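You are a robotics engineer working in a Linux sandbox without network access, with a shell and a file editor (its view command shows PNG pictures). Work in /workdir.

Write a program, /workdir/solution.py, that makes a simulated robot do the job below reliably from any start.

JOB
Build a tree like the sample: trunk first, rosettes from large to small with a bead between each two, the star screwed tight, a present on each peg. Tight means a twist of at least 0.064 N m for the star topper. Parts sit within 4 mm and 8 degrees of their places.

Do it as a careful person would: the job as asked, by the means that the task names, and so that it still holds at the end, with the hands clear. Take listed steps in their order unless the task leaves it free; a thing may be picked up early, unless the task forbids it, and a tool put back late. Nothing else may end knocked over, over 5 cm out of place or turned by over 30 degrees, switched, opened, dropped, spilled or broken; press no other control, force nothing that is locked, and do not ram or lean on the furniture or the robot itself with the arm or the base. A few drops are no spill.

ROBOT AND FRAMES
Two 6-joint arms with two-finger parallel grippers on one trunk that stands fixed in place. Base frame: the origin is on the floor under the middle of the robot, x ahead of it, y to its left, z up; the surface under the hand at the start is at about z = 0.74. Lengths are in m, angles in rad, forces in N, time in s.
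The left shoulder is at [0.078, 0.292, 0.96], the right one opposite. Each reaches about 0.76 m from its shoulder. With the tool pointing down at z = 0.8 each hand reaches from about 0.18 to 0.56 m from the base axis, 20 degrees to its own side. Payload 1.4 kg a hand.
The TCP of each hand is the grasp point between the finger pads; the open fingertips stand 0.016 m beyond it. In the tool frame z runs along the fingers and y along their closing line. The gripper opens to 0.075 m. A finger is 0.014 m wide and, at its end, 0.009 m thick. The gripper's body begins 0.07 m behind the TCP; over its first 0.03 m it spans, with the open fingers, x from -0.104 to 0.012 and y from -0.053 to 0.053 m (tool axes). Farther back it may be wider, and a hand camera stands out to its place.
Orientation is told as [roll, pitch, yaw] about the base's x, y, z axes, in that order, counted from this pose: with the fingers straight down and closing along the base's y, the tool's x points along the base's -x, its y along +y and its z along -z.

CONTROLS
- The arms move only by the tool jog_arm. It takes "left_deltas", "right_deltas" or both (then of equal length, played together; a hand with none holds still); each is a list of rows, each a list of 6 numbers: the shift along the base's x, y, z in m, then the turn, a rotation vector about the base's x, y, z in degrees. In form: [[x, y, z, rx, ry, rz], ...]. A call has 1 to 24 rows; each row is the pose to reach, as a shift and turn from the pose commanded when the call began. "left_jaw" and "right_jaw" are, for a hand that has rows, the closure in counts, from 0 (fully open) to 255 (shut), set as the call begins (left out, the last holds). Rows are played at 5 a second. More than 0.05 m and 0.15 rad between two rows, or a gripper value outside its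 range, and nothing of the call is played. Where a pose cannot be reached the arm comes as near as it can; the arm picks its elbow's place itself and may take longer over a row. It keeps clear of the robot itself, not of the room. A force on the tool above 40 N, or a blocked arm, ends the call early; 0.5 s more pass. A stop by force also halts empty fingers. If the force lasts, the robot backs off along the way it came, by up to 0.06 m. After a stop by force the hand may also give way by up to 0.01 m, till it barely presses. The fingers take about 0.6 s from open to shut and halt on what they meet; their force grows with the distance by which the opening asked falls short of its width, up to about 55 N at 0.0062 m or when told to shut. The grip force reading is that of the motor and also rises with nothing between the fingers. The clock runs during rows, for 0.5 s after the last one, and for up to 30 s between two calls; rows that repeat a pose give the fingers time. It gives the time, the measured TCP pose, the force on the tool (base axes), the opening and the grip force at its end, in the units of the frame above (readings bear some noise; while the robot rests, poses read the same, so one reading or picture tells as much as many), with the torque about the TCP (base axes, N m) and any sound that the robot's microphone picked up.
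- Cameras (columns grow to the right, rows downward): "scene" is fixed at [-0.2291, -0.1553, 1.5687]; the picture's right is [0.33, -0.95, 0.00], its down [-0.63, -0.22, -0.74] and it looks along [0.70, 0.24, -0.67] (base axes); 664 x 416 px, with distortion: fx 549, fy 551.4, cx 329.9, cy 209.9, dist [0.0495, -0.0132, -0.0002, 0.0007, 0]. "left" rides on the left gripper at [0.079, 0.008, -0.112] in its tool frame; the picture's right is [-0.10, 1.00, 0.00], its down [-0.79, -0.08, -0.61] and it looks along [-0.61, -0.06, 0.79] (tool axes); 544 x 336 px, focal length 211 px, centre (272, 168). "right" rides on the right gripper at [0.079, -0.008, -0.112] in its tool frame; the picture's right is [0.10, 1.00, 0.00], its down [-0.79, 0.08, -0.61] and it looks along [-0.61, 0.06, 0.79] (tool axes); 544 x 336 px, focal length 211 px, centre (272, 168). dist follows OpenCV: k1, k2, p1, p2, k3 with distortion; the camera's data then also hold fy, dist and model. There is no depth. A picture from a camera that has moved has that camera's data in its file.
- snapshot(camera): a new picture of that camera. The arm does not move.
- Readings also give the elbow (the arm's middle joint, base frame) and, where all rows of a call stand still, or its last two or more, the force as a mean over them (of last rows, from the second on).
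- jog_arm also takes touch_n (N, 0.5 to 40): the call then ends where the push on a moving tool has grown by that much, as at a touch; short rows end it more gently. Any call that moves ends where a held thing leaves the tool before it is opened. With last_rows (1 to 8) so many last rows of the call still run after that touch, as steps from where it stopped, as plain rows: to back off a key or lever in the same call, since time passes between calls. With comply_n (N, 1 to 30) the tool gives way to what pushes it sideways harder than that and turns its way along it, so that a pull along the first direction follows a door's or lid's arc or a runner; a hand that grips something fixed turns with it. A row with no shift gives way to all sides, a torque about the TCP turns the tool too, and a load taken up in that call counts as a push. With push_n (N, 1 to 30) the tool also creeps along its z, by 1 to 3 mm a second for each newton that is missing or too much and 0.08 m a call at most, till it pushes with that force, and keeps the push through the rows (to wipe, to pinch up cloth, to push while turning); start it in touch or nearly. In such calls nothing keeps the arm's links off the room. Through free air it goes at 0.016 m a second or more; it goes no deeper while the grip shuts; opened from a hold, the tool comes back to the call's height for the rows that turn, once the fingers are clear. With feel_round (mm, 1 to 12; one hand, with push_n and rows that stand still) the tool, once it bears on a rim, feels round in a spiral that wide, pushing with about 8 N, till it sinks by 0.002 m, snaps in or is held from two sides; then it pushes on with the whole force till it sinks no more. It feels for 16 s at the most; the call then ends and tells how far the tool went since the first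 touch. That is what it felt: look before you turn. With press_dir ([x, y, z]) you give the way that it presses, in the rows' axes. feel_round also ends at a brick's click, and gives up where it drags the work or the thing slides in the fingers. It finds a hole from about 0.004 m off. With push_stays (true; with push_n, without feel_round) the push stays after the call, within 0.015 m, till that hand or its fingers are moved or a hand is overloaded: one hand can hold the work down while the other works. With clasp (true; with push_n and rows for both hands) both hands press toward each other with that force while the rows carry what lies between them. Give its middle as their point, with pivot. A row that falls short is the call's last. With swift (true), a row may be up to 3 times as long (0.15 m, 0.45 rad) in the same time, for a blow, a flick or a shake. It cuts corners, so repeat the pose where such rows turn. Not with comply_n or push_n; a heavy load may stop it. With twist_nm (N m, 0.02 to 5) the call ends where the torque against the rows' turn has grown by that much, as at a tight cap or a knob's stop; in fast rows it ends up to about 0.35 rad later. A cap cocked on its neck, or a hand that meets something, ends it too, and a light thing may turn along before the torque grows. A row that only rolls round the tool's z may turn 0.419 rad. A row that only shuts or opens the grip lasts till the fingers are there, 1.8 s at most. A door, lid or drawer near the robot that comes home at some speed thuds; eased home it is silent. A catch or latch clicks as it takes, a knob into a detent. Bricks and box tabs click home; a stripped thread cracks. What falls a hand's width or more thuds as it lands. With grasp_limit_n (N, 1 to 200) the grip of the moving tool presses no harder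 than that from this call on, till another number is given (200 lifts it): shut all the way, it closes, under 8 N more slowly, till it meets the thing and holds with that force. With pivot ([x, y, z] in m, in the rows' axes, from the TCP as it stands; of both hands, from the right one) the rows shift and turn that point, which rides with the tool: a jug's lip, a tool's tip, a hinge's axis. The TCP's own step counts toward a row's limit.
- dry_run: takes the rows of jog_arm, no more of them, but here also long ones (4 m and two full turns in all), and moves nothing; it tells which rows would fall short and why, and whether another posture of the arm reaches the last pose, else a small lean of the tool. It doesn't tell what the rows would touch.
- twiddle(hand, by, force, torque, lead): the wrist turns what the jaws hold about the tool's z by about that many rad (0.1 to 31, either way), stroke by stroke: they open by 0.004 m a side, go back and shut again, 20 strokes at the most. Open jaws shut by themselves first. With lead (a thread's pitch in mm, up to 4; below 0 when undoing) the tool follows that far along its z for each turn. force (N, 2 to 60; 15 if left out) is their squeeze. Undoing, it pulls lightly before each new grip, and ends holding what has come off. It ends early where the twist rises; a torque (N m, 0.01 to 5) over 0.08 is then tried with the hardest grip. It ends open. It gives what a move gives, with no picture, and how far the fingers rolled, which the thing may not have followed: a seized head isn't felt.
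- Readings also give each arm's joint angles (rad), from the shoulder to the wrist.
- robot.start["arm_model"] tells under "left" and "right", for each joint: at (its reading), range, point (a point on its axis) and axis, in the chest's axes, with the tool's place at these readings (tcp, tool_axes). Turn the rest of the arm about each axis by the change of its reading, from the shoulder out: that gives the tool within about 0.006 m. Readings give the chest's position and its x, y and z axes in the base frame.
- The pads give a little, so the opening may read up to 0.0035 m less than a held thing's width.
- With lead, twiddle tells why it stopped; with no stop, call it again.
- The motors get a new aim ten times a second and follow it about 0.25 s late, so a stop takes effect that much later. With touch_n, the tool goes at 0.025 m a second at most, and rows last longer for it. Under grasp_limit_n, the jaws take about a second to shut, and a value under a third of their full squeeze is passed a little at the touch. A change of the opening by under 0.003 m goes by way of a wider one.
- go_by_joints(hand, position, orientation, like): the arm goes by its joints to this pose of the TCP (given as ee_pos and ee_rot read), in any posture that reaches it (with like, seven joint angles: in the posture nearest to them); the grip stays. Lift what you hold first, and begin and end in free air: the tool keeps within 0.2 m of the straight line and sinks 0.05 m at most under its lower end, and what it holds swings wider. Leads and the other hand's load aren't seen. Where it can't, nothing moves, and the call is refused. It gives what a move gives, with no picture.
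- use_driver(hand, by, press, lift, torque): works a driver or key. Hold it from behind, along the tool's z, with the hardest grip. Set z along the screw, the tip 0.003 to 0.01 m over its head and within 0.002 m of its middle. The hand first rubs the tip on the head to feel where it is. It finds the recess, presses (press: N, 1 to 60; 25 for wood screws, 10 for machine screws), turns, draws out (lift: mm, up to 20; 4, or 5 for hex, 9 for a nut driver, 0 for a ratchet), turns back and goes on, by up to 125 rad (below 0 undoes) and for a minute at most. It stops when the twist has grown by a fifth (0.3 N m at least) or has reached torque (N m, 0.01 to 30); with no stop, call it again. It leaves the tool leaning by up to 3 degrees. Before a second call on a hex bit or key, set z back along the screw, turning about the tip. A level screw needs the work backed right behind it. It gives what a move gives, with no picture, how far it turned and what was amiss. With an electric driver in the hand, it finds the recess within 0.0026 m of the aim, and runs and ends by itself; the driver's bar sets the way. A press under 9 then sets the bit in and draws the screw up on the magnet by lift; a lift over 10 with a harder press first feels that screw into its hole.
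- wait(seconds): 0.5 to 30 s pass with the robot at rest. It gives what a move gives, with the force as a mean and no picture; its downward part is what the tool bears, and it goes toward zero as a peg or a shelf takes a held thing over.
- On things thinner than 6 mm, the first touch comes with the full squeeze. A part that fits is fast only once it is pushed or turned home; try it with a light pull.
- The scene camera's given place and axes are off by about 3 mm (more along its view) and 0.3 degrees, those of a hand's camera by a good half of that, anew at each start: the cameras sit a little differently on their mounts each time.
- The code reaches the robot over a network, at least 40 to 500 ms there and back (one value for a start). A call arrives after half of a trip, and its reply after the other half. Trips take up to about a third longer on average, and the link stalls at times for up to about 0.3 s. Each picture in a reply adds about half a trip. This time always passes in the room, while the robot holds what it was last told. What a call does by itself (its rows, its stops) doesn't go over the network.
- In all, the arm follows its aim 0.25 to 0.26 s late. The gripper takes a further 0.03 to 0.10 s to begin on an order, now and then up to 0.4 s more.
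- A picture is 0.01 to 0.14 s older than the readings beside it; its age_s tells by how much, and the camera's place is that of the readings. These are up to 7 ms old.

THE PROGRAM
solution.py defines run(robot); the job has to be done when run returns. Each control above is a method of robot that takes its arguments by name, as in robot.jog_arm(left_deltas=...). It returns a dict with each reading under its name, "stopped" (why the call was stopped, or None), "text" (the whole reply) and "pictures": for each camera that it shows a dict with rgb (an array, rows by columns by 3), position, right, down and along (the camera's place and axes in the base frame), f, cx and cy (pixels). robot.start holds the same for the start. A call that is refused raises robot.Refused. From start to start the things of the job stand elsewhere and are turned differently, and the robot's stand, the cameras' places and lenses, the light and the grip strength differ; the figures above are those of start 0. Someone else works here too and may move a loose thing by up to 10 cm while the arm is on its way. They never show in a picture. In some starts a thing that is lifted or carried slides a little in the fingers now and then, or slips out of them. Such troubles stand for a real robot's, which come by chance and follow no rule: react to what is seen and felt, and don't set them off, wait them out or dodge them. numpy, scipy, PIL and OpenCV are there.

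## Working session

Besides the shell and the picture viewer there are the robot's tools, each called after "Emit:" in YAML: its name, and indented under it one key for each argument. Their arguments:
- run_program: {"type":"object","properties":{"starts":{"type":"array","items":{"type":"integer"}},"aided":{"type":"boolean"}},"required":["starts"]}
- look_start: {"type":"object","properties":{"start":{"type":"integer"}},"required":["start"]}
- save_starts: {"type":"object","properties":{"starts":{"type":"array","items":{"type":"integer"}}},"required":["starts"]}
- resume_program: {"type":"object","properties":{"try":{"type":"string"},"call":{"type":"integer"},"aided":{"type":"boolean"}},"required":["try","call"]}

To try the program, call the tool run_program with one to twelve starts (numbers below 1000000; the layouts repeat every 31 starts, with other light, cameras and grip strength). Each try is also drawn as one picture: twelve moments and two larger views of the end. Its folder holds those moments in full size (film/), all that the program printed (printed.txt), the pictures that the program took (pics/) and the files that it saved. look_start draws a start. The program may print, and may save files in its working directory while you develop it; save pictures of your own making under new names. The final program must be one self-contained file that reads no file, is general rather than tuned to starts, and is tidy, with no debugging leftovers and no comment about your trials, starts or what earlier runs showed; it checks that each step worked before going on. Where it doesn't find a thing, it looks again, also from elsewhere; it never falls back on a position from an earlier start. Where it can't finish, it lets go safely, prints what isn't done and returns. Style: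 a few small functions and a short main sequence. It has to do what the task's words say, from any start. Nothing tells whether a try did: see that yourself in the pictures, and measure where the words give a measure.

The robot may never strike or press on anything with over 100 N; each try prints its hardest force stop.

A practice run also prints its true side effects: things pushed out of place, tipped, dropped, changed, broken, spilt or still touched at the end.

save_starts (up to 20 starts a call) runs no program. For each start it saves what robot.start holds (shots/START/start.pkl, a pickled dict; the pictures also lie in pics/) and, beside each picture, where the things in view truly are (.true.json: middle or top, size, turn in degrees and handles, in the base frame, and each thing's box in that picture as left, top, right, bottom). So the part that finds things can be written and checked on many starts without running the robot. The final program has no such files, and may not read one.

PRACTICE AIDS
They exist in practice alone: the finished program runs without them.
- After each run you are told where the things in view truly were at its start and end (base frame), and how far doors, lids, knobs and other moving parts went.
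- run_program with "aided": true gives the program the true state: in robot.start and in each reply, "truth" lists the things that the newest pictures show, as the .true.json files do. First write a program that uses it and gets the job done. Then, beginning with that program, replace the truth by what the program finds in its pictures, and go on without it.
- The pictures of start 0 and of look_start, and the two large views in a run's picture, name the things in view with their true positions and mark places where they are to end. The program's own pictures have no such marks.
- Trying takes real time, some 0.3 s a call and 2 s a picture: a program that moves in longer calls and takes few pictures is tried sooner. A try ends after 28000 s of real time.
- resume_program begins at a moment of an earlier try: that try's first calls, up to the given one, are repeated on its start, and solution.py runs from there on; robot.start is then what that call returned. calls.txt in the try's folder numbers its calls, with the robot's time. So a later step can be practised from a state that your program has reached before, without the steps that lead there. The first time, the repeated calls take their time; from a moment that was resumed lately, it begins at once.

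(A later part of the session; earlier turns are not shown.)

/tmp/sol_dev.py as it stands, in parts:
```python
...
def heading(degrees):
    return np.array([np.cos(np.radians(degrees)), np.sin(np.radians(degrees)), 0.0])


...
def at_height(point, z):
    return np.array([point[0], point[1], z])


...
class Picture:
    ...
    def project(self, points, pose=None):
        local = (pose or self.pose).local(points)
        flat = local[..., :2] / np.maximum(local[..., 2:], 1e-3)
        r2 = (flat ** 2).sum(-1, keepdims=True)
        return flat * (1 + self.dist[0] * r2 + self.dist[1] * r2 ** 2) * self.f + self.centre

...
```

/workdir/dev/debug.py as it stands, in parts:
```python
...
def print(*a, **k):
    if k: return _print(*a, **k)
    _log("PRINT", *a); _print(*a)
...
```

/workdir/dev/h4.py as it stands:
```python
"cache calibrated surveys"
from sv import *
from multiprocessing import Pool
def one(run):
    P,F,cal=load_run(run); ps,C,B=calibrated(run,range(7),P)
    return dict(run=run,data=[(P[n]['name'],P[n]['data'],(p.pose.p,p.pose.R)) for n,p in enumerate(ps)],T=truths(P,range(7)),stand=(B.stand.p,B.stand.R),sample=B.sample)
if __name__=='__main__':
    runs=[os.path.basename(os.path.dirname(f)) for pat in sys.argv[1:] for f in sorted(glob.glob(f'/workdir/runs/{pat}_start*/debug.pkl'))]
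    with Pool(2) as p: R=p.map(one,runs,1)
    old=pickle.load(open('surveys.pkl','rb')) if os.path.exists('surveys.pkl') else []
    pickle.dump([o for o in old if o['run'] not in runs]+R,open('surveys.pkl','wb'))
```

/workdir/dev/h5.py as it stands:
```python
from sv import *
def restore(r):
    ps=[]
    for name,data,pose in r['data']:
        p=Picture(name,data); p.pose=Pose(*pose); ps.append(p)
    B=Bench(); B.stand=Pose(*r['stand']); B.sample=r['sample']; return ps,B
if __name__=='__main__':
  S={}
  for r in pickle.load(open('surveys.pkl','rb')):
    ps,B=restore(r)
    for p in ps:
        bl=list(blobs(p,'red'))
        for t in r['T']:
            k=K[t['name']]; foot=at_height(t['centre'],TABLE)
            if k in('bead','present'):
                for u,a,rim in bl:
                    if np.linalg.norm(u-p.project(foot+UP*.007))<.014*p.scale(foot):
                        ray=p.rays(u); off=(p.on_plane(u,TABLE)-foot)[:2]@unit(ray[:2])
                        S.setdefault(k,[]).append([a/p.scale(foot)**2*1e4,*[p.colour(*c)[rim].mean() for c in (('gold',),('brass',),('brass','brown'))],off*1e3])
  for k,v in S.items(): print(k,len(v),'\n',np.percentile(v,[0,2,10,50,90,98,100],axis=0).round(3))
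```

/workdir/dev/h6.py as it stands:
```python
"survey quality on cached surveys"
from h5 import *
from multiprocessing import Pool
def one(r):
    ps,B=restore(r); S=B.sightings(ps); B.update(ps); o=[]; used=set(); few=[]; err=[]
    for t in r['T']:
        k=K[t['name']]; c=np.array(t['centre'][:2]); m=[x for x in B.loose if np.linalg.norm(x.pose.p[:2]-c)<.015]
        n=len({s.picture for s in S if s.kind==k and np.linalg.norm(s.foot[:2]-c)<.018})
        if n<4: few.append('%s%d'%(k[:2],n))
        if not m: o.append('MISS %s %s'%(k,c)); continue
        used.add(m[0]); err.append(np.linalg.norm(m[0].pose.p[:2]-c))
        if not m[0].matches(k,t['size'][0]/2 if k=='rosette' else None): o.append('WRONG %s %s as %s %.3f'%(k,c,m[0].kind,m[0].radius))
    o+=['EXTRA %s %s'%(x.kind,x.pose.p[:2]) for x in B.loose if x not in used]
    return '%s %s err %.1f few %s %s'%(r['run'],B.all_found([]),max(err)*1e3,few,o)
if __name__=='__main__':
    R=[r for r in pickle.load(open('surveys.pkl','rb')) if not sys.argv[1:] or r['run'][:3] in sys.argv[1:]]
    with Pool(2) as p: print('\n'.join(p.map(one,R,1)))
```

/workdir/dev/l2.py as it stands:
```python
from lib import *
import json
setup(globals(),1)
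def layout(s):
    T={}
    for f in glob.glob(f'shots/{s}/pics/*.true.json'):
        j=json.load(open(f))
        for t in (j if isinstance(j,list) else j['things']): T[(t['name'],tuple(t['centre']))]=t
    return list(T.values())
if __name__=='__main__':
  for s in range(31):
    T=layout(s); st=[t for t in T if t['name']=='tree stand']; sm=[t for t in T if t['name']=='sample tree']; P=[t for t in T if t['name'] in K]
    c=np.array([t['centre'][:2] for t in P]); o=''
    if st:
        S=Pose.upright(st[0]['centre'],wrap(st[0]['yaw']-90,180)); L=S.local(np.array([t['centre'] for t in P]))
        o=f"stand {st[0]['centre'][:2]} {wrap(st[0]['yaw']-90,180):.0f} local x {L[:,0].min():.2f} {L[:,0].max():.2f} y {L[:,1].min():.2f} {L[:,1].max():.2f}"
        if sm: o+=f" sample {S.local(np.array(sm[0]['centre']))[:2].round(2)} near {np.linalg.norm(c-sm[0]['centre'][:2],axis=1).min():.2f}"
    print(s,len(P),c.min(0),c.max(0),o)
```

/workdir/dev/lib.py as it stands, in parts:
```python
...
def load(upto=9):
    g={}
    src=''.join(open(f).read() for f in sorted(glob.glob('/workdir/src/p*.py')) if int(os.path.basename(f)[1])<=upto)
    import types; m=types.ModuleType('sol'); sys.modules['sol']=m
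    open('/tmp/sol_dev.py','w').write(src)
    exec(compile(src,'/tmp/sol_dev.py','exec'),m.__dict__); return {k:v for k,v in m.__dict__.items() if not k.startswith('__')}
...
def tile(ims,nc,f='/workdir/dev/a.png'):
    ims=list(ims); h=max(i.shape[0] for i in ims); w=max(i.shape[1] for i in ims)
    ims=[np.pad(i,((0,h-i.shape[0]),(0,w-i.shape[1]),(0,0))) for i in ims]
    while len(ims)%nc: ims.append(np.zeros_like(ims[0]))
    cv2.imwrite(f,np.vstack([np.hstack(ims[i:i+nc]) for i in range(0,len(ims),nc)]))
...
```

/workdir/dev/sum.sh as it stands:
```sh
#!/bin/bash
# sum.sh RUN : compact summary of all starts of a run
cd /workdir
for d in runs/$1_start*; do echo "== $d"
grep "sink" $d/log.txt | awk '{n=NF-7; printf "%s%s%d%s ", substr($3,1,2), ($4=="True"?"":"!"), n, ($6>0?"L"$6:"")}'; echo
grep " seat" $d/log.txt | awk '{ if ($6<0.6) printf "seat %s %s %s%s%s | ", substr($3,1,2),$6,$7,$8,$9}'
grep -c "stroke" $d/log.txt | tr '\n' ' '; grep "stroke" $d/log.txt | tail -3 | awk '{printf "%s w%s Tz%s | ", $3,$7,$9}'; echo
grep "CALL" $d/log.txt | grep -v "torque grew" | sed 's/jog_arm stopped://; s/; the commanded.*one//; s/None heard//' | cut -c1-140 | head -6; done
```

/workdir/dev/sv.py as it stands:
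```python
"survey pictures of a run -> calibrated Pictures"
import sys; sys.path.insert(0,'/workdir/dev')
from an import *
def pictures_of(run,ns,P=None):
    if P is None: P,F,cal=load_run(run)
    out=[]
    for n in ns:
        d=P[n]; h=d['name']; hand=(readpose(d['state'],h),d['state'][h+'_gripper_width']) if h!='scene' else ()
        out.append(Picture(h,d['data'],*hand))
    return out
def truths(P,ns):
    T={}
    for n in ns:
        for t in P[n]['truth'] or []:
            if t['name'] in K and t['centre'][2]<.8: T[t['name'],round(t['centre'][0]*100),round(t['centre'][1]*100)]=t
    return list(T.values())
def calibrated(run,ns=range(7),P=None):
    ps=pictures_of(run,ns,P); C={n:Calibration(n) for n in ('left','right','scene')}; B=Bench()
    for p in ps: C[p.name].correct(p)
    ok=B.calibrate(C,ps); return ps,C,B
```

Emit:
run_program:
  starts: [33,34,35,37,38,39,40,41,42,43,45,46]
  aided: true

```text
start 33: the program ran to its end; ended at 1134 s after 631 calls; force stops 0; side effects: none; picture: runs/018_start33/film.png
truly, at the start (base frame, m): tree stand middle [0.527, -0.007, 0.868], turned 90.0 degrees; tree trunk middle [0.409, -0.167, 0.754], turned 168.0 degrees; paper rosette middle [0.695, 0.213, 0.749], turned -112.0 degrees; spacer bead middle [0.458, 0.149, 0.748], turned 141.0 degrees; paper rosette middle [0.644, -0.216, 0.749], turned -98.0 degrees; spacer bead middle [0.402, 0.086, 0.748], turned -9.0 degrees; paper rosette middle [0.423, 0.361, 0.749], turned -94.0 degrees; spacer bead middle [0.413, 0.022, 0.748], turned -38.0 degrees; paper rosette middle [0.623, -0.358, 0.749], turned -67.0 degrees; spacer bead middle [0.372, -0.032, 0.748], turned -89.0 degrees; paper rosette middle [0.532, 0.238, 0.749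], turned -102.0 degrees; spacer bead middle [0.415, -0.121, 0.748], turned -81.0 degrees; paper rosette middle [0.485, -0.161, 0.749], turned -84.0 degrees; round present middle [0.697, 0.066, 0.755], turned 78.0 degrees; round present middle [0.659, -0.104, 0.755], turned -114.0 degrees; star topper middle [0.406, -0.259, 0.774], turned -28.0 degrees
truly, at the end (base frame, m): tree stand middle [0.524, -0.005, 0.868], turned 87.0 degrees; tree trunk middle [0.524, -0.005, 0.774], turned -179.0 degrees; paper rosette middle [0.524, -0.005, 0.797], turned -150.0 degrees; paper rosette middle [0.524, -0.005, 0.832], turned -82.0 degrees; spacer bead middle [0.524, -0.006, 0.884], turned -16.0 degrees; paper rosette middle [0.524, -0.005, 0.867], turned -150.0 degrees; spacer bead middle [0.524, -0.005, 0.815], turned -37.0 degrees; paper rosette middle [0.524, -0.005, 0.902], turned -38.0 degrees; paper rosette middle [0.524, -0.005, 0.936], turned -131.0 degrees; spacer bead middle [0.524, -0.005, 0.849], turned -60.0 degrees; paper rosette middle [0.524, -0.005, 0.971], turned -74.0 degrees; round present middle [0.528, 0.082, 0.775], turned 18.0 degrees; star topper middle [0.524, -0.005, 1.019], turned 30.0 degrees
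The tree is built.

start 34: the program ran to its end; ended at 1188 s after 628 calls; force stops 0; side effects: none; picture: runs/018_start34/film.png
truly, at the start (base frame, m): tree stand middle [0.512, 0.064, 0.868], turned -89.0 degrees; tree trunk middle [0.404, -0.089, 0.754], turned -60.0 degrees; paper rosette middle [0.693, 0.281, 0.749], turned -89.0 degrees; spacer bead middle [0.389, 0.191, 0.748], turned -88.0 degrees; paper rosette middle [0.606, -0.146, 0.749], turned -93.0 degrees; spacer bead middle [0.491, 0.226, 0.748], turned -88.0 degrees; paper rosette middle [0.458, 0.427, 0.749], turned -72.0 degrees; spacer bead middle [0.395, 0.119, 0.748], turned -102.0 degrees; paper rosette middle [0.614, -0.283, 0.749], turned 74.0 degrees; spacer bead middle [0.387, 0.071, 0.748], turned -96.0 degrees; paper rosette middle [0.554, 0.289, 0.749], turned -91.0 degrees; spacer bead middle [0.392, -0.014, 0.748], turned -105.0 degrees; paper rosette middle [0.5, -0.135, 0.749], turned -90.0 degrees; round present middle [0.56, 0.211, 0.755], turned -121.0 degrees; round present middle [0.614, -0.016, 0.755], turned -42.0 degrees; star topper middle [0.427, -0.157, 0.774], turned -23.0 degrees
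truly, at the end (base frame, m): tree stand middle [0.507, 0.066, 0.868], turned -97.0 degrees; tree trunk middle [0.507, 0.066, 0.774], turned -57.0 degrees; paper rosette middle [0.507, 0.066, 0.797], turned -136.0 degrees; paper rosette middle [0.506, 0.066, 0.832], turned -82.0 degrees; paper rosette middle [0.506, 0.066, 0.867], turned -126.0 degrees; paper rosette middle [0.507, 0.066, 0.902], turned 99.0 degrees; paper rosette middle [0.507, 0.066, 0.936], turned -125.0 degrees; spacer bead middle [0.507, 0.066, 0.815], turned -104.0 degrees; paper rosette middle [0.507, 0.066, 0.971], turned -171.0 degrees; round present middle [0.519, 0.153, 0.775], turned 174.0 degrees; round present middle [0.496, -0.021, 0.775], turned -12.0 degrees; star topper middle [0.507, 0.066, 1.019], turned -34.0 degrees; elf thigh middle [0.427, -0.595, 0.758], turned -90.0 degrees
Trouble: the bead is not where it was.
The tree is built.

start 35: the program ran to its end; ended at 1205 s after 670 calls; force stops 0; side effects: none; picture: runs/018_start35/film.png
truly, at the start (base frame, m): tree stand middle [0.465, -0.079, 0.868], turned -83.0 degrees; tree trunk middle [0.343, -0.229, 0.754], turned -97.0 degrees; paper rosette middle [0.652, 0.093, 0.749], turned -56.0 degrees; spacer bead middle [0.407, 0.131, 0.748], turned -90.0 degrees; paper rosette middle [0.605, -0.324, 0.749], turned -104.0 degrees; spacer bead middle [0.358, 0.02, 0.748], turned -61.0 degrees; paper rosette middle [0.476, 0.283, 0.749], turned 129.0 degrees; spacer bead middle [0.362, -0.076, 0.748], turned -87.0 degrees; paper rosette middle [0.379, -0.397, 0.749], turned -120.0 degrees; spacer bead middle [0.355, -0.034, 0.748], turned -67.0 degrees; paper rosette middle [0.485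, 0.151, 0.749], turned 73.0 degrees; spacer bead middle [0.337, -0.148, 0.748], turned -90.0 degrees; paper rosette middle [0.468, -0.244, 0.749], turned -86.0 degrees; round present middle [0.584, -0.058, 0.755], turned -115.0 degrees; round present middle [0.601, -0.193, 0.755], turned -17.0 degrees; star topper middle [0.403, -0.516, 0.774], turned 53.0 degrees
truly, at the end (base frame, m): tree stand middle [0.461, -0.076, 0.868], turned -88.0 degrees; tree trunk middle [0.461, -0.077, 0.774], turned -72.0 degrees; paper rosette middle [0.461, -0.077, 0.797], turned -71.0 degrees; spacer bead middle [0.461, -0.077, 0.815], turned -116.0 degrees; paper rosette middle [0.461, -0.077, 0.832], turned -87.0 degrees; paper rosette middle [0.461, -0.077, 0.867], turned 78.0 degrees; spacer bead middle [0.461, -0.077, 0.919], turned -83.0 degrees; paper rosette middle [0.461, -0.076, 0.902], turned -83.0 degrees; spacer bead middle [0.461, -0.077, 0.954], turned -71.0 degrees; paper rosette middle [0.461, -0.077, 0.936], turned 50.0 degrees; spacer bead middle [0.461, -0.077, 0.849], turned -71.0 degrees; paper rosette middle [0.461, -0.077, 0.971], turned -71.0 degrees; round present middle [0.458, 0.011, 0.775], turned -160.0 degrees; round present middle [0.463, -0.164, 0.775], turned 56.0 degrees; star topper middle [0.461, -0.076, 1.019], turned 26.0 degrees
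Trouble: the rosette does not show in its place.
Trouble: the bead does not show in its place.
The tree is built.

start 37: the program ran to its end; ended at 155 s after 73 calls; force stops 0; side effects: none; picture: runs/018_start37/film.png
truly, at the start (base frame, m): tree stand middle [0.56, -0.106, 0.868], turned -91.0 degrees; tree trunk middle [0.46, -0.215, 0.754], turned -77.0 degrees; paper rosette middle [0.721, 0.103, 0.749], turned -96.0 degrees; spacer bead middle [0.461, -0.018, 0.748], turned -72.0 degrees; paper rosette middle [0.625, -0.305, 0.749], turned -90.0 degrees; spacer bead middle [0.456, -0.115, 0.748], turned -84.0 degrees; paper rosette middle [0.518, 0.265, 0.749], turned -110.0 degrees; spacer bead middle [0.399, -0.002, 0.748], turned 45.0 degrees; paper rosette middle [0.44, -0.405, 0.749], turned -73.0 degrees; spacer bead middle [0.397, -0.076, 0.748], turned -85.0 degrees; paper rosette middle [0.474, 0.079, 0.749], turned 163.0 degrees; spacer bead middle [0.406, -0.24, 0.748], turned -67.0 degrees; paper rosette middle [0.477, -0.295, 0.749], turned -105.0 degrees; round present middle [0.574, 0.056, 0.755], turned -86.0 degrees; round present middle [0.674, -0.08, 0.755], turned 131.0 degrees; star topper middle [0.629, -0.427, 0.774], turned -61.0 degrees
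truly, at the end (base frame, m): tree stand middle [0.56, -0.106, 0.868], turned -91.0 degrees; tree trunk middle [0.46, -0.215, 0.754], turned -77.0 degrees; paper rosette middle [0.721, 0.103, 0.749], turned -96.0 degrees; spacer bead middle [0.461, -0.018, 0.748], turned -72.0 degrees; paper rosette middle [0.625, -0.305, 0.749], turned -90.0 degrees; spacer bead middle [0.456, -0.115, 0.748], turned -84.0 degrees; paper rosette middle [0.518, 0.265, 0.749], turned -110.0 degrees; spacer bead middle [0.399, -0.002, 0.748], turned 45.0 degrees; paper rosette middle [0.44, -0.405, 0.749], turned -73.0 degrees; spacer bead middle [0.397, -0.076, 0.748], turned -85.0 degrees; paper rosette middle [0.474, 0.079, 0.749], turned 163.0 degrees; spacer bead middle [0.406, -0.24, 0.748], turned -67.0 degrees; paper rosette middle [0.477, -0.295, 0.749], turned -105.0 degrees; round present middle [0.574, 0.056, 0.755], turned -86.0 degrees; round present middle [0.683, -0.081, 0.755], turned 130.0 degrees; star topper middle [0.629, -0.427, 0.774], turned -61.0 degrees
Trouble: the right arm has no free way.
Trouble: the right arm has no free way.
Trouble: the right arm has no free way.
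Trouble: the right arm has no free way.
Trouble: the right arm has no free way.
Trouble: the right arm has no free way.
Trouble: the right arm has no free way.
Not done: the trunk (30 mm), the rosette (140 mm), the bead (22 mm), the rosette (122 mm), the bead (22 mm), the rosette (104 mm), the bead (22 mm), the rosette (86 mm), the bead (22 mm), the rosette (68 mm), the bead (22 mm), the rosette (52 mm), screwing the star tight, finding the pegs, the first present, the second present

start 38: the program ran to its end; ended at 1335 s after 776 calls; force stops 0; side effects: none; picture: runs/018_start38/film.png
truly, at the start (base frame, m): tree stand middle [0.468, 0.079, 0.868], turned -89.0 degrees; tree trunk middle [0.367, -0.138, 0.754], turned -59.0 degrees; paper rosette middle [0.638, 0.25, 0.749], turned -106.0 degrees; spacer bead middle [0.327, 0.229, 0.748], turned -76.0 degrees; paper rosette middle [0.573, -0.118, 0.749], turned -83.0 degrees; spacer bead middle [0.368, 0.171, 0.748], turned -45.0 degrees; paper rosette middle [0.519, 0.417, 0.749], turned -13.0 degrees; spacer bead middle [0.371, 0.115, 0.748], turned -94.0 degrees; paper rosette middle [0.504, -0.323, 0.749], turned -88.0 degrees; spacer bead middle [0.338, 0.021, 0.748], turned -88.0 degrees; paper rosette middle [0.477, 0.264, 0.749], turned -87.0 degrees; spacer bead middle [0.332, -0.068, 0.748], turned -78.0 degrees; paper rosette middle [0.441, -0.097, 0.749], turned -81.0 degrees; round present middle [0.572, 0.117, 0.755], turned -54.0 degrees; round present middle [0.652, 0.127, 0.755], turned 53.0 degrees; star topper middle [0.352, -0.297, 0.774], turned -22.0 degrees
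truly, at the end (base frame, m): tree stand middle [0.463, 0.082, 0.868], turned -93.0 degrees; paper rosette middle [0.463, 0.082, 0.797], turned -145.0 degrees; paper rosette middle [0.463, 0.082, 0.832], turned -73.0 degrees; spacer bead middle [0.463, 0.082, 0.954], turned -54.0 degrees; paper rosette middle [0.463, 0.082, 0.867], turned -55.0 degrees; paper rosette middle [0.463, 0.083, 0.902], turned -74.0 degrees; paper rosette middle [0.463, 0.083, 0.936], turned -114.0 degrees; paper rosette middle [0.463, 0.082, 0.971], turned -66.0 degrees; round present middle [0.459, -0.005, 0.775], turned 58.0 degrees; round present middle [0.467, 0.17, 0.775], turned 2.0 degrees; star topper middle [0.463, 0.082, 1.019], turned 43.0 degrees; elf hand middle [0.46, -0.614, 0.758], turned -150.0 degrees
Trouble: the right camera does not show the star over its pin.
Trouble: the right camera does not show the star over its pin.
Trouble: the left arm has no free way.
Trouble: the right camera does not show the star over its pin.
Trouble: the right arm stopped: right hand out of reach, approached as far as the arm can.
The tree is built.

start 39: the program ran to its end; ended at 1400 s after 702 calls; force stops 0; side effects: none; picture: runs/018_start39/film.png
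truly, at the start (base frame, m): tree stand middle [0.519, -0.103, 0.868], turned -90.0 degrees; tree trunk middle [0.406, -0.237, 0.754], turned 120.0 degrees; paper rosette middle [0.644, 0.149, 0.749], turned -87.0 degrees; spacer bead middle [0.414, 0.054, 0.748], turned -92.0 degrees; paper rosette middle [0.653, -0.3, 0.749], turned -86.0 degrees; spacer bead middle [0.487, 0.044, 0.748], turned -71.0 degrees; paper rosette middle [0.442, 0.285, 0.749], turned -25.0 degrees; spacer bead middle [0.397, -0.051, 0.748], turned 18.0 degrees; paper rosette middle [0.503, -0.479, 0.749], turned -117.0 degrees; spacer bead middle [0.382, -0.13, 0.748], turned -102.0 degrees; paper rosette middle [0.454, 0.129, 0.749], turned -73.0 degrees; spacer bead middle [0.428, -0.107, 0.748], turned -85.0 degrees; paper rosette middle [0.544, -0.275, 0.749], turned -94.0 degrees; round present middle [0.648, -0.04, 0.755], turned 151.0 degrees; round present middle [0.637, -0.142, 0.755], turned -115.0 degrees; star topper middle [0.639, -0.444, 0.774], turned 142.0 degrees
truly, at the end (base frame, m): tree stand middle [0.515, -0.101, 0.868], turned -92.0 degrees; tree trunk middle [0.516, -0.1, 0.774], turned 132.0 degrees; paper rosette middle [0.516, -0.101, 0.797], turned -112.0 degrees; spacer bead middle [0.516, -0.1, 0.815], turned -118.0 degrees; paper rosette middle [0.516, -0.101, 0.832], turned -63.0 degrees; spacer bead middle [0.516, -0.101, 0.954], turned -81.0 degrees; paper rosette middle [0.516, -0.101, 0.867], turned -66.0 degrees; paper rosette middle [0.516, -0.1, 0.902], turned -76.0 degrees; paper rosette middle [0.516, -0.101, 0.936], turned -96.0 degrees; spacer bead middle [0.516, -0.101, 0.919], turned -104.0 degrees; paper rosette middle [0.516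, -0.101, 0.971], turned -77.0 degrees; round present middle [0.519, -0.013, 0.775], turned 123.0 degrees; round present middle [0.511, -0.188, 0.775], turned -106.0 degrees; star topper middle [0.515, -0.101, 1.019], turned -158.0 degrees
Trouble: the bead is not where it was.
The tree is built.

start 40: the program ran to its end; ended at 1255 s after 688 calls; force stops 0; side effects: none; picture: runs/018_start40/film.png
truly, at the start (base frame, m): tree stand middle [0.535, 0.015, 0.868], turned -90.0 degrees; tree trunk middle [0.414, -0.157, 0.754], turned -91.0 degrees; paper rosette middle [0.692, 0.234, 0.749], turned -87.0 degrees; spacer bead middle [0.431, 0.143, 0.748], turned -83.0 degrees; paper rosette middle [0.643, -0.248, 0.749], turned -83.0 degrees; spacer bead middle [0.402, 0.088, 0.748], turned -143.0 degrees; paper rosette middle [0.621, 0.419, 0.749], turned -142.0 degrees; spacer bead middle [0.438, 0.042, 0.748], turned -61.0 degrees; paper rosette middle [0.563, -0.389, 0.749], turned -76.0 degrees; spacer bead middle [0.435, -0.01, 0.748], turned -67.0 degrees; paper rosette middle [0.43, 0.224, 0.749], turned 151.0 degrees; spacer bead middle [0.401, -0.056, 0.748], turned -64.0 degrees; paper rosette middle [0.498, -0.143, 0.749], turned 157.0 degrees; round present middle [0.559, 0.181, 0.755], turned -95.0 degrees; round present middle [0.662, 0.069, 0.755], turned -153.0 degrees; star topper middle [0.521, -0.263, 0.774], turned -2.0 degrees
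truly, at the end (base frame, m): tree stand middle [0.534, 0.017, 0.868], turned -92.0 degrees; tree trunk middle [0.534, 0.017, 0.774], turned -58.0 degrees; paper rosette middle [0.534, 0.017, 0.797], turned -106.0 degrees; paper rosette middle [0.534, 0.017, 0.832], turned -37.0 degrees; paper rosette middle [0.534, 0.017, 0.867], turned 170.0 degrees; paper rosette middle [0.534, 0.017, 0.902], turned -35.0 degrees; paper rosette middle [0.534, 0.017, 0.937], turned 130.0 degrees; paper rosette middle [0.534, 0.017, 0.972], turned 170.0 degrees; round present middle [0.536, 0.105, 0.775], turned -168.0 degrees; round present middle [0.531, -0.071, 0.775], turned -64.0 degrees; star topper middle [0.534, 0.017, 1.019], turned 32.0 degrees
Trouble: the rosette does not show in its place.
Trouble: the rosette is not where it was.
The tree is built.

start 41: the program ran to its end; ended at 1689 s after 849 calls; force stops 0; side effects: none; picture: runs/018_start41/film.png
truly, at the start (base frame, m): tree stand middle [0.41, -0.07, 0.868], turned -91.0 degrees; tree trunk middle [0.305, -0.304, 0.754], turned -86.0 degrees; paper rosette middle [0.602, 0.131, 0.749], turned -96.0 degrees; spacer bead middle [0.337, 0.114, 0.748], turned -66.0 degrees; paper rosette middle [0.529, -0.3, 0.749], turned -80.0 degrees; spacer bead middle [0.288, 0.011, 0.748], turned -107.0 degrees; paper rosette middle [0.421, 0.285, 0.749], turned -113.0 degrees; spacer bead middle [0.285, -0.039, 0.748], turned 44.0 degrees; paper rosette middle [0.52, -0.465, 0.749], turned -97.0 degrees; spacer bead middle [0.285, -0.1, 0.748], turned -82.0 degrees; paper rosette middle [0.442, 0.106, 0.749], turned -100.0 degrees; spacer bead middle [0.318, -0.189, 0.748], turned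 -78.0 degrees; paper rosette middle [0.39, -0.253, 0.749], turned -122.0 degrees; round present middle [0.582, -0.077, 0.755], turned -55.0 degrees; round present middle [0.557, -0.176, 0.755], turned -98.0 degrees; star topper middle [0.319, -0.364, 0.774], turned -110.0 degrees
truly, at the end (base frame, m): tree stand middle [0.406, -0.065, 0.868], turned -95.0 degrees; paper rosette middle [0.406, -0.066, 0.797], turned -118.0 degrees; paper rosette middle [0.406, -0.065, 0.832], turned -40.0 degrees; spacer bead middle [0.406, -0.065, 0.919], turned -96.0 degrees; paper rosette middle [0.406, -0.066, 0.867], turned -163.0 degrees; spacer bead middle [0.406, -0.066, 0.884], turned 62.0 degrees; paper rosette middle [0.406, -0.065, 0.902], turned -38.0 degrees; paper rosette middle [0.406, -0.065, 0.936], turned -119.0 degrees; spacer bead middle [0.406, -0.065, 0.954], turned -84.0 degrees; paper rosette middle [0.406, -0.065, 0.971], turned -101.0 degrees; round present middle [0.413, 0.022, 0.775], turned -92.0 degrees; round present middle [0.557, -0.176, 0.755], turned -98.0 degrees; star topper middle [0.406, -0.065, 1.019], turned -148.0 degrees
Trouble: the right arm stopped: stopped in row 8 (right hand): the held thing left the tool; the commanded pose is now the measured one.
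Trouble: the part is not to be seen.
Trouble: no hand can get at the part.
Trouble: no hand can get at the part.
Trouble: the part is not to be seen.
Trouble: no hand can get at the part.
Trouble: no hand can get at the part.
Trouble: the part is not to be seen.
Not done: the second present

start 42: the program ran to its end; ended at 1130 s after 632 calls; force stops 0; side effects: none; picture: runs/018_start42/film.png
truly, at the start (base frame, m): tree stand middle [0.505, -0.12, 0.868], turned -89.0 degrees; tree trunk middle [0.349, -0.268, 0.754], turned -115.0 degrees; paper rosette middle [0.579, 0.093, 0.749], turned -78.0 degrees; spacer bead middle [0.33, 0.041, 0.748], turned -90.0 degrees; paper rosette middle [0.607, -0.321, 0.749], turned -101.0 degrees; spacer bead middle [0.407, -0.017, 0.748], turned -119.0 degrees; paper rosette middle [0.458, 0.267, 0.749], turned -103.0 degrees; spacer bead middle [0.409, -0.126, 0.748], turned -90.0 degrees; paper rosette middle [0.411, -0.399, 0.749], turned 13.0 degrees; spacer bead middle [0.339, -0.046, 0.748], turned -126.0 degrees; paper rosette middle [0.438, 0.086, 0.749], turned -78.0 degrees; spacer bead middle [0.345, -0.141, 0.748], turned -91.0 degrees; paper rosette middle [0.439, -0.289, 0.749], turned -68.0 degrees; round present middle [0.672, -0.108, 0.755], turned 20.0 degrees; round present middle [0.607, -0.053, 0.755], turned -121.0 degrees; star topper middle [0.566, -0.47, 0.774], turned 57.0 degrees
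truly, at the end (base frame, m): tree stand middle [0.5, -0.115, 0.868], turned -95.0 degrees; tree trunk middle [0.5, -0.115, 0.774], turned -118.0 degrees; paper rosette middle [0.5, -0.115, 0.797], turned -117.0 degrees; spacer bead middle [0.5, -0.115, 0.919], turned -142.0 degrees; paper rosette middle [0.5, -0.115, 0.832], turned -96.0 degrees; spacer bead middle [0.5, -0.115, 0.815], turned -141.0 degrees; paper rosette middle [0.5, -0.115, 0.867], turned -151.0 degrees; spacer bead middle [0.5, -0.115, 0.849], turned -96.0 degrees; paper rosette middle [0.5, -0.115, 0.902], turned 83.0 degrees; spacer bead middle [0.5, -0.115, 0.884], turned -142.0 degrees; paper rosette middle [0.5, -0.115, 0.936], turned -109.0 degrees; spacer bead middle [0.5, -0.115, 0.954], turned -98.0 degrees; paper rosette middle [0.5, -0.115, 0.971], turned -54.0 degrees; round present middle [0.492, -0.202, 0.775], turned 55.0 degrees; round present middle [0.507, -0.028, 0.775], turned -140.0 degrees; star topper middle [0.5, -0.115, 1.019], turned 19.0 degrees
Trouble: the rosette is not where it was.
The tree is built.

start 43: the program ran to its end; ended at 1100 s after 600 calls; force stops 0; side effects: none; picture: runs/018_start43/film.png
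truly, at the start (base frame, m): tree stand middle [0.47, 0.075, 0.868], turned -84.0 degrees; tree trunk middle [0.345, -0.103, 0.754], turned -126.0 degrees; paper rosette middle [0.696, 0.235, 0.749], turned -107.0 degrees; spacer bead middle [0.36, 0.198, 0.748], turned -21.0 degrees; paper rosette middle [0.569, -0.145, 0.749], turned -96.0 degrees; spacer bead middle [0.365, 0.147, 0.748], turned -92.0 degrees; paper rosette middle [0.486, 0.48, 0.749], turned -39.0 degrees; spacer bead middle [0.359, 0.079, 0.748], turned 110.0 degrees; paper rosette middle [0.374, -0.231, 0.749], turned -63.0 degrees; spacer bead middle [0.343, 0.027, 0.748], turned -76.0 degrees; paper rosette middle [0.434, 0.306, 0.749], turned -82.0 degrees; spacer bead middle [0.348, -0.021, 0.748], turned -96.0 degrees; paper rosette middle [0.408, -0.098, 0.749], turned -179.0 degrees; round present middle [0.54, 0.227, 0.755], turned -114.0 degrees; round present middle [0.595, -0.001, 0.755], turned -94.0 degrees; star topper middle [0.344, -0.368, 0.774], turned 7.0 degrees
truly, at the end (base frame, m): tree stand middle [0.461, 0.078, 0.868], turned -89.0 degrees; paper rosette middle [0.461, 0.078, 0.797], turned -124.0 degrees; paper rosette middle [0.461, 0.078, 0.832], turned -76.0 degrees; spacer bead middle [0.461, 0.078, 0.954], turned -101.0 degrees; paper rosette middle [0.461, 0.078, 0.867], turned -100.0 degrees; paper rosette middle [0.461, 0.078, 0.902], turned -37.0 degrees; paper rosette middle [0.461, 0.078, 0.936], turned -117.0 degrees; paper rosette middle [0.461, 0.078, 0.971], turned -164.0 degrees; round present middle [0.458, 0.166, 0.775], turned 167.0 degrees; round present middle [0.463, -0.009, 0.775], turned -41.0 degrees; star topper middle [0.461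, 0.078, 1.019], turned 40.0 degrees; elf hand middle [0.46, -0.614, 0.758], turned -150.0 degrees
The tree is built.

start 45: the program ran to its end; ended at 1253 s after 747 calls; force stops 0; side effects: none; picture: runs/018_start45/film.png
truly, at the start (base frame, m): tree stand middle [0.545, -0.047, 0.868], turned -92.0 degrees; tree trunk middle [0.384, -0.179, 0.754], turned -87.0 degrees; paper rosette middle [0.675, 0.213, 0.749], turned -70.0 degrees; spacer bead middle [0.436, 0.14, 0.748], turned -102.0 degrees; paper rosette middle [0.627, -0.252, 0.749], turned -87.0 degrees; spacer bead middle [0.445, 0.093, 0.748], turned -88.0 degrees; paper rosette middle [0.465, 0.279, 0.749], turned -160.0 degrees; spacer bead middle [0.382, 0.056, 0.748], turned -82.0 degrees; paper rosette middle [0.56, -0.424, 0.749], turned -96.0 degrees; spacer bead middle [0.396, -0.037, 0.748], turned -125.0 degrees; paper rosette middle [0.518, 0.158, 0.749], turned -99.0 degrees; spacer bead middle [0.441, -0.097, 0.748], turned -105.0 degrees; paper rosette middle [0.484, -0.254, 0.749], turned -61.0 degrees; round present middle [0.676, 0.043, 0.755], turned -101.0 degrees; round present middle [0.708, -0.087, 0.755], turned -106.0 degrees; star topper middle [0.398, -0.273, 0.774], turned -119.0 degrees
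truly, at the end (base frame, m): tree stand middle [0.541, -0.043, 0.868], turned -96.0 degrees; paper rosette middle [0.542, -0.043, 0.797], turned -106.0 degrees; spacer bead middle [0.541, -0.042, 0.954], turned -107.0 degrees; paper rosette middle [0.542, -0.042, 0.832], turned -71.0 degrees; spacer bead middle [0.542, -0.043, 0.884], turned -109.0 degrees; paper rosette middle [0.542, -0.043, 0.867], turned 163.0 degrees; spacer bead middle [0.542, -0.042, 0.919], turned -84.0 degrees; paper rosette middle [0.542, -0.043, 0.902], turned -53.0 degrees; paper rosette middle [0.541, -0.042, 0.936], turned -119.0 degrees; paper rosette middle [0.541, -0.042, 0.971], turned 39.0 degrees; round present middle [0.551, 0.045, 0.775], turned -161.0 degrees; round present middle [0.708, -0.087, 0.755], turned -106.0 degrees; star topper middle [0.541, -0.043, 1.019], turned -154.0 degrees
Trouble: the part is not to be seen.
Trouble: the part is not to be seen.
Trouble: no hand can get at the part.
Trouble: no hand can get at the part.
Trouble: the part is not to be seen.
Trouble: no hand can get at the part.
Trouble: no hand can get at the part.
Not done: the second present

start 46: the program ran to its end; ended at 1133 s after 608 calls; force stops 0; side effects: none; picture: runs/018_start46/film.png
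truly, at the start (base frame, m): tree stand middle [0.47, -0.049, 0.868], turned -79.0 degrees; tree trunk middle [0.35, -0.248, 0.754], turned -118.0 degrees; paper rosette middle [0.64, 0.204, 0.749], turned -75.0 degrees; spacer bead middle [0.344, 0.105, 0.748], turned -106.0 degrees; paper rosette middle [0.594, -0.283, 0.749], turned -92.0 degrees; spacer bead middle [0.341, 0.038, 0.748], turned -75.0 degrees; paper rosette middle [0.471, 0.298, 0.749], turned -97.0 degrees; spacer bead middle [0.36, -0.011, 0.748], turned -127.0 degrees; paper rosette middle [0.509, -0.42, 0.749], turned -116.0 degrees; spacer bead middle [0.326, -0.055, 0.748], turned -93.0 degrees; paper rosette middle [0.453, 0.134, 0.749], turned 111.0 degrees; spacer bead middle [0.365, -0.106, 0.748], turned -87.0 degrees; paper rosette middle [0.462, -0.232, 0.749], turned -106.0 degrees; round present middle [0.641, 0.048, 0.755], turned -106.0 degrees; round present middle [0.617, -0.139, 0.755], turned -85.0 degrees; star topper middle [0.373, -0.431, 0.774], turned 44.0 degrees
truly, at the end (base frame, m): tree stand middle [0.466, -0.048, 0.868], turned -83.0 degrees; tree trunk middle [0.466, -0.048, 0.774], turned -112.0 degrees; paper rosette middle [0.466, -0.048, 0.797], turned -111.0 degrees; spacer bead middle [0.466, -0.048, 0.85], turned -129.0 degrees; paper rosette middle [0.466, -0.048, 0.832], turned -68.0 degrees; spacer bead middle [0.466, -0.048, 0.919], turned -66.0 degrees; paper rosette middle [0.466, -0.048, 0.867], turned -152.0 degrees; spacer bead middle [0.466, -0.048, 0.815], turned -113.0 degrees; paper rosette middle [0.466, -0.048, 0.902], turned -62.0 degrees; spacer bead middle [0.466, -0.048, 0.954], turned -80.0 degrees; paper rosette middle [0.466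, -0.048, 0.937], turned 89.0 degrees; spacer bead middle [0.466, -0.048, 0.884], turned -84.0 degrees; paper rosette middle [0.466, -0.048, 0.972], turned -86.0 degrees; round present middle [0.455, 0.039, 0.775], turned -160.0 degrees; round present middle [0.477, -0.136, 0.775], turned -10.0 degrees; star topper middle [0.466, -0.048, 1.019], turned 29.0 degrees
The tree is built.
```

```bash
cd /workdir; dev/sum.sh 018 2>&1 | grep -v "^$" | cut -c1-220
```

```text
== runs/018_start33
tr3 ro2 be2 ro3 be2 ro2 be4 ro5 be3 ro3 be4 ro2 st1 pr2 pr6 
seat tr 0.46 [-0.1,-0.1,0.1] | seat be 0.50 [-0.7,-0.9,-0.7] | 26 False w48 Tz0.05 | True w10 Tz-0.06 | True w10 Tz-0.14 | 
== runs/018_start34
tr3 ro3 be6 ro4 be3 ro3 be4 ro2 be4 ro3 be3 ro3 st2 pr2 pr3 
25 False w48 Tz0.0 | True w10 Tz-0.1 | True w10 Tz-0.08 | 
== runs/018_start35
tr3 ro4 be8 ro3 be4 ro3 be3 ro3 be3 ro5 be3 ro4 st1 pr2 pr2 
seat ro 0.43 [-0.2,-0.5,1.2] | seat be 0.43 [0.3,0.0,1.8] | seat be 0.49 [-0.7,-0.8,0.4] | 25 False w48 Tz0.02 | True w10 Tz-0.06 | True w10 Tz-0.07 | 
== runs/018_start37
0 
== runs/018_start38
tr6 ro3 be3 ro4 be3 ro4 be4 ro3 be3 ro6 be3 ro4 st2 pr6 pr3 
26 False w48 Tz0.05 | True w10 Tz-0.02 | True w10 Tz-0.09 | 
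 703.2 CALL 487  : None ['right hand out of reach, approached as far as the arm can']
== runs/018_start39
tr4 ro5 be4 ro3 be5 ro5 be4 ro4 be3 ro4 be5L1 ro3 st1 pr5 pr2 
25 False w48 Tz-0.02 | True w10 Tz-0.04 | True w10 Tz-0.01 | 
== runs/018_start40
tr3 ro6 be4 ro3L2 be2 ro3 be2 ro2 be5 ro3 be3 ro3 st1 pr3 pr2 
seat ro 0.34 [-0.4,-0.3,-0.9] | seat ro 0.53 [-0.2,0.2,-0.9] | 26 False w48 Tz0.01 | True w10 Tz-0.12 | True w10 Tz-0.06 | 
== runs/018_start41
tr4 ro4 be3 ro4 be3 ro2 be5 ro5 be!9 be3 ro5 be4 ro4 st1 pr2 
seat be 0.00 [0.0,0.0,0.0] | seat be 0.00 [0.0,0.0,0.0] | 25 False w48 Tz0.06 | True w9 Tz-0.08 | True w10 Tz-0.07 | 
 342.9 CALL 177  stopped in row 8 (right hand): the held thing left the tool []
== runs/018_start42
tr4 ro3 be3 ro5 be4 ro2 be3 ro4 be5 ro3 be5 ro4 st2 pr2 pr2 
25 False w48 Tz0.03 | True w10 Tz-0.03 | True w10 Tz-0.09 | 
== runs/018_start43
tr3 ro4 be3 ro3 be3 ro3 be4 ro4 be5 ro4 be3 ro4 st1 pr2 pr2 
26 False w48 Tz0.03 | True w10 Tz0.0 | True w10 Tz-0.07 | 
== runs/018_start45
tr3 ro4 be3 ro3 be2 ro3 be4 ro4 be3 ro4 be3 ro3 st1 pr4 
26 False w48 Tz0.05 | True w10 Tz0.02 | True w10 Tz0.02 | 
== runs/018_start46
tr5 ro5 be3 ro3 be4 ro3 be3 ro4 be2 ro4 be4 ro3 st1 pr2 pr2 
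25 False w48 Tz0.01 | True w10 Tz-0.06 | True w10 Tz-0.03 | 
```

```bash
cd /workdir; grep -v locate runs/018_start37/log.txt | cut -c1-330 | sed -n '13,40p' | sed 's/ F \[.*//'; echo; grep -B12 -m1 "left the tool" runs/018_start41/log.txt | cut -c1-150;  grep "SURVEY\|TAKE pres\|SET" runs/018_start41/log.txt | cut -c1-400;  grep "SURVEY\|TAKE pres\|SET" runs/018_start45/log.txt | cut -c1-400
```

```text
  21.0 SURVEY 7 True [555.6, -104.7, 995.5] yaw 89.0 [('be', 11, 456, -16), ('be', 11, 451, -112), ('ro', 68, 715, 104), ('be', 11, 395, 0), ('be', 11, 393, -74), ('pr', 14, 569, 57), ('ro', 33, 470, 80), ('ro', 51, 513, 265), ('ro', 61, 618, -303), ('tr', 15, 455, -213), ('be', 11, 401, -238), ('ro', 43, 436, -403), ('st', 25, 
  56.1       play 20 r at [667.1, -83.0, 806.1] yt 50 47 lag [2.0, -2.9, 2.0] w 50.2
  57.3       play 21 r at [667.2, -83.0, 806.5] yt 50 47 lag [2.1, -2.9, 2.4] w 50.2
  59.1       play 23 r at [656.3, -85.2, 778.1] yt 50 46 lag [-2.0, 2.7, -5.8] w 50.2
  60.4       play 24 r at [656.8, -86.7, 777.7] yt 50 46 lag [-1.5, 1.2, -6.2] w 50.2
  60.4 TAKE present r14 right yaw+30 tilt 47 gap 7 [669.1, -70.9, 739.5] call 25
  62.6       play 26 r at [677.1, -74.8, 773.7] yt 50 48 lag [6.4, -5.5, 14.1] w 50.2
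  64.5       play 27 r at [673.7, -75.0, 755.9] yt 50 48 lag [3.0, -5.6, 2.4] w 50.2
  67.0       play 28 r at [673.6, -74.9, 756.0] yt 50 48 lag [2.9, -5.5, 2.5] w 50.2
  67.8       play 29 r at [674.6, -74.8, 755.7] yt 50 48 lag [3.9, -5.4, 2.2] w 50.2
  70.2       play 30 r at [674.5, -74.7, 755.4] yt 50 48 lag [3.8, -5.3, 1.9] w 50.2
  71.2       play 31 r at [669.1, -74.2, 747.4] yt 49 47 lag [-1.4, -4.7, -6.0] w 50.2
  73.7       play 32 r at [669.2, -74.0, 747.9] yt 49 47 lag [-1.3, -4.5, -5.5] w 50.2
  74.5       play 33 r at [668.7, -68.8, 750.2] yt 49 47 lag [-1.7, 0.7, -3.2] w 50.2
  77.0       play 34 r at [668.7, -68.8, 750.2] yt 49 47 lag [-1.7, 0.7, -3.2] w 50.2
  77.8       play 35 r at [668.8, -68.6, 749.8] yt 50 47 lag [-1.6, 0.8, -3.6] w 50.2
  80.3       play 36 r at [668.8, -68.6, 749.9] yt 50 47 lag [-1.6, 0.8, -3.5] w 50.2
  81.2       play 37 r at [668.5, -69.0, 748.8] yt 50 47 lag [-1.8, 0.5, -4.5] w 50.2
  84.5       play 38 r at [668.6, -68.6, 749.4] yt 50 47 lag [-1.7, 0.9, -4.0] w 27.0
  86.2       play 39 r at [653.5, -76.3, 769.3] yt 50 45 lag [-6.8, 4.8, -14.5] w 27.0
  86.2 took; width 27.0 foot-corner [-0.9, -1.1, -9.9]
  93.9       play 40 l at [356.1, 291.9, 1093.4] yt 15 42 lag [-1.4, 0.3, -1.9] w 75.0
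  93.9 PRINT Trouble: the right arm has no free way.
  96.1       play 41 l at [267.4, 126.7, 1024.1] yt -5 8 lag [-0.7, 1.6, 0.5] w 75.0
  98.6       play 42 l at [267.5, 126.9, 1024.0] yt -5 8 lag [-0.6, 1.8, 0.4] w 75.0
 101.2       play 44 l at [358.0, 291.6, 1096.4] yt 15 43 lag [0.4, 0.0, 1.0] w 75.0
 101.2 PRINT Trouble: the right arm has no free way.
 103.3       play 45 l at [267.7, 100.6, 1024.6] yt -5 8 lag [-0.4, 0.4, 1.0] w 75.0

 334.2       play 171 r at [328.4, 103.8, 767.8] yt 56 46 lag [0.0, 0.2, -2.0] w 44.2 F [0.5, 0.9, -0.4] Tz 0.0 
 334.2    locate #40 right red sup 1.00 [-2.8, 3.7, 5.0]
 334.2    locate #39 right red sup 0.97 [-3.8, 4.8, 2.4]
 334.2    locate #40 right red sup 1.00 [-2.8, 3.7, 5.0]
 334.2    locate #39 right red sup 0.98 [-0.7, 0.2, -0.2]
 334.2    locate #40 right red sup 0.98 [0.6, -0.2, 0.2]
 334.2 TAKE bead r11 right yaw-1 tilt 47 gap 16 [330.8, 115.9, 745.8] call 172
 336.5       play 173 r at [331.8, 116.1, 757.6] yt 56 47 lag [-0.1, -1.6, 2.7] w 44.2 F [-0.8, 0.4, 1.3] Tz 0.03 
 338.0       play 174 r at [333.1, 117.7, 749.4] yt 56 47 lag [1.2, 0.1, 0.6] w 44.2 F [-0.2, -0.6, 1.8] Tz -0.02 
 341.5       play 175 r at [333.9, 120.4, 750.1] yt 56 47 lag [1.9, 2.7, 1.3] w 19.6 F [0.1, 0.0, 0.5] Tz -0.01 
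 342.9       play 176 r at [332.9, 117.1, 776.2] yt 57 47 lag [1.0, -0.4, -2.5] w 19.6 F [-0.6, -0.1, -1.2] Tz -0.01 
 342.9 took; width 19.6 foot-corner [-3.0, -4.5, -4.3]
 342.9 CALL 177 jog_arm stopped: stopped in row 8 (right hand): the held thing left the tool; the commanded pose is now the measured one heard: None [
  70.2 SURVEY 11 False [409.9, -69.8, 995.5] yaw 88.5 [('ro', 33, 441, 106), ('ro', 61, 526, -300), ('pr', 14, 578, -77), ('ro', 67, 599, 131), ('ro', 43, 517, -463), ('be', 11, 284, -38), ('be', 11, 283, -99), ('be', 11, 316, -188), ('ro', 26, 389, -253), ('tr', 15, 303, -305), ('be', 11, 336, 115), ('ro', 51, 420, 286), ('be', 11, 286, 13), ('st', 25, 317, -365)]
 398.5 SURVEY 52 False [411.4, -69.2, 995.5] yaw 88.5 [('pr', 14, 578, -77), ('ro', 34, 441, 106), ('ro', 43, 516, -463), ('be', 11, 284, -37), ('ro', 51, 420, 286), ('ro', 26, 388, -253), ('be', 11, 317, -189), ('be', 11, 286, 13), ('be', 11, 319, 113), ('st', 25, 317, -365)]
1414.4 SURVEY 117 False [403.9, -64.1, 995.5] yaw 85.3 [('pr', 14, 578, -77)]
1427.6 TAKE present r14 left yaw-20 tilt 50 gap 17 [584.2, -81.5, 741.0] call 680
1499.1 SURVEY 131 True [412.6, -65.8, 995.5] yaw 80.0 [('pr', 14, 425, 16)]
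1528.3 SURVEY 138 True [412.2, -65.6, 995.5] yaw 79.5 [('pr', 14, 425, 13)]
1575.5 SURVEY 149 False [407.1, -63.2, 995.5] yaw 83.5 []
1603.5 SURVEY 156 True [411.9, -65.4, 995.5] yaw 80.3 [('pr', 14, 424, 13)]
1632.8 SURVEY 163 True [412.1, -65.3, 995.5] yaw 79.7 [('pr', 14, 425, 14)]
1679.9 SURVEY 174 False [407.6, -63.2, 995.5] yaw 83.2 []
  62.1 SURVEY 11 False [542.5, -48.7, 995.5] yaw 87.0 [('be', 11, 393, -38), ('be', 11, 437, -98), ('ro', 34, 516, 155), ('ro', 68, 671, 208), ('be', 11, 442, 92), ('pr', 14, 670, 39), ('ro', 60, 621, -253), ('tr', 15, 380, -181), ('be', 11, 379, 55), ('be', 11, 434, 139), ('ro', 52, 464, 278), ('ro', 43, 553, -424), ('st', 25, 395, -275), ('ro', 26, 479, -256)]
1023.2 SURVEY 102 False [535.8, -45.1, 995.5] yaw 83.4 [('pr', 14, 670, 39)]
1032.7 TAKE present r14 left yaw-10 tilt 50 gap 14 [673.1, 38.1, 740.0] call 571
1098.7 SURVEY 117 False [543.5, -42.1, 995.5] yaw 79.4 []
1117.5 SURVEY 123 True [545.5, -43.3, 995.5] yaw 78.5 [('pr', 14, 566, 34)]
1154.8 SURVEY 134 True [546.0, -45.3, 995.5] yaw 76.8 [('pr', 14, 563, 30)]
1188.9 SURVEY 144 False [542.8, -42.6, 995.5] yaw 79.6 []
1207.5 SURVEY 150 True [545.6, -42.7, 995.5] yaw 78.3 [('pr', 14, 566, 34)]
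1244.5 SURVEY 161 True [546.5, -45.4, 995.5] yaw 77.1 [('pr', 14, 562, 30)]
```

```bash
cd /workdir/dev; OMP_NUM_THREADS=1 python h4.py 018; OMP_NUM_THREADS=1 python h6.py 018; cat > h7.py <<'E'
from h5 import *
from l2 import layout
os.chdir('/workdir')
for r in pickle.load(open('dev/surveys.pkl','rb')):
    n=int(r['run'].split('start')[1])%31; sm=[t for t in layout(n) if t['name']=='sample tree']
    P=[np.array(t['centre'][:2]) for t in r['T']]
    if sm: print(r['run'],'sample err',((r['sample'][:2]-sm[0]['centre'][:2])*1e3).round(),'yaw',sm[0]['yaw'],'nearest part to true %.3f to est %.3f'%(min(np.linalg.norm(p-sm[0]['centre'][:2]) for p in P),min(np.linalg.norm(p-r['sample'][:2]) for p in P)))
E
python h7.py | grep 018
```

```text
018_start33 True err 4.1 few ['be3', 'pr3'] []
018_start34 True err 5.4 few [] []
018_start35 True err 3.5 few ['st3'] []
018_start37 True err 10.6 few ['ro3'] []
018_start38 True err 2.5 few ['be3', 'be2', 'be2'] []
018_start39 True err 8.3 few ['ro2', 'st2'] []
018_start40 True err 7.9 few [] []
018_start41 False err 3.6 few ['be3', 'be3', 'be3', 'pr0', 'st3'] ['MISS present [ 0.557 -0.176]']
018_start42 True err 7.4 few ['be3'] []
018_start43 True err 4.7 few [] []
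018_start45 False err 8.4 few ['pr0'] ['MISS present [ 0.708 -0.087]']
018_start46 True err 9.5 few ['be3'] []
```

```bash
cd /workdir/dev; cat > h7.py <<'E'
from h5 import *
ims=[]
for r in pickle.load(open('surveys.pkl','rb')):
    P=[np.array(t['centre'][:2]) for t in r['T']]; ps,B=restore(r)
    print(r['run'],(r['sample']-B.stand.p)[:2].round(2),'%.3f'%min(np.linalg.norm(p-r['sample'][:2]) for p in P),end=' | ')
    if r['run'] in('018_start41','018_start45','018_start37'):
        for p in (ps[2],ps[3],ps[6]):
            im=(255*p.linear[:,:,::-1]**(1/2.2)).astype(np.uint8).copy()
            for z in np.linspace(.74,1.,14): cv2.circle(im,tuple(p.project(at_height(r['sample'],z)).round().astype(int).tolist()),1,(255,0,255),-1)
            for a in range(0,360,10): cv2.circle(im,tuple(p.project(at_height(r['sample'],.74)+.135*heading(a)).round().astype(int).tolist()),1,(255,255,0),-1)
            ims.append(im[::-1,::-1] if p.name!='scene' else im)
tile(ims,3)
E
python h7.py
```

```text
012_start0 [ 0.32 -0.11] 0.170 | 012_start3 [ 0.25 -0.12] 0.150 | 012_start8 [ 0.29 -0.03] 0.178 | 014_start0 [ 0.3  -0.11] 0.159 | 014_start1 [0.34 0.  ] 0.212 | 014_start2 [ 0.27 -0.09] 0.138 | 014_start3 [ 0.24 -0.12] 0.145 | 014_start4 [ 0.3  -0.29] 0.171 | 014_start7 [ 0.32 -0.23] 0.211 | 017_start0 [ 0.31 -0.11] 0.165 | 017_start1 [ 0.31 -0.01] 0.186 | 017_start13 [ 0.26 -0.01] 0.143 | 017_start18 [ 0.28 -0.13] 0.184 | 017_start6 [ 0.27 -0.11] 0.204 | 017_start9 [ 0.23 -0.22] 0.126 | 018_start33 [ 0.28 -0.08] 0.151 | 018_start34 [ 0.25 -0.12] 0.148 | 018_start35 [ 0.3  -0.29] 0.171 | 018_start37 [ 0.27 -0.1 ] 0.202 | 018_start38 [ 0.25 -0.24] 0.157 | 018_start39 [ 0.28 -0.03] 0.163 | 018_start40 [ 0.28 -0.26] 0.174 | 018_start41 [ 0.23 -0.13] 0.092 | 018_start42 [ 0.35 -0.04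] 0.186 | 018_start43 [ 0.28 -0.1 ] 0.158 | 018_start45 [ 0.25 -0.05] 0.083 | 018_start46 [ 0.28 -0.01] 0.149 | 
```

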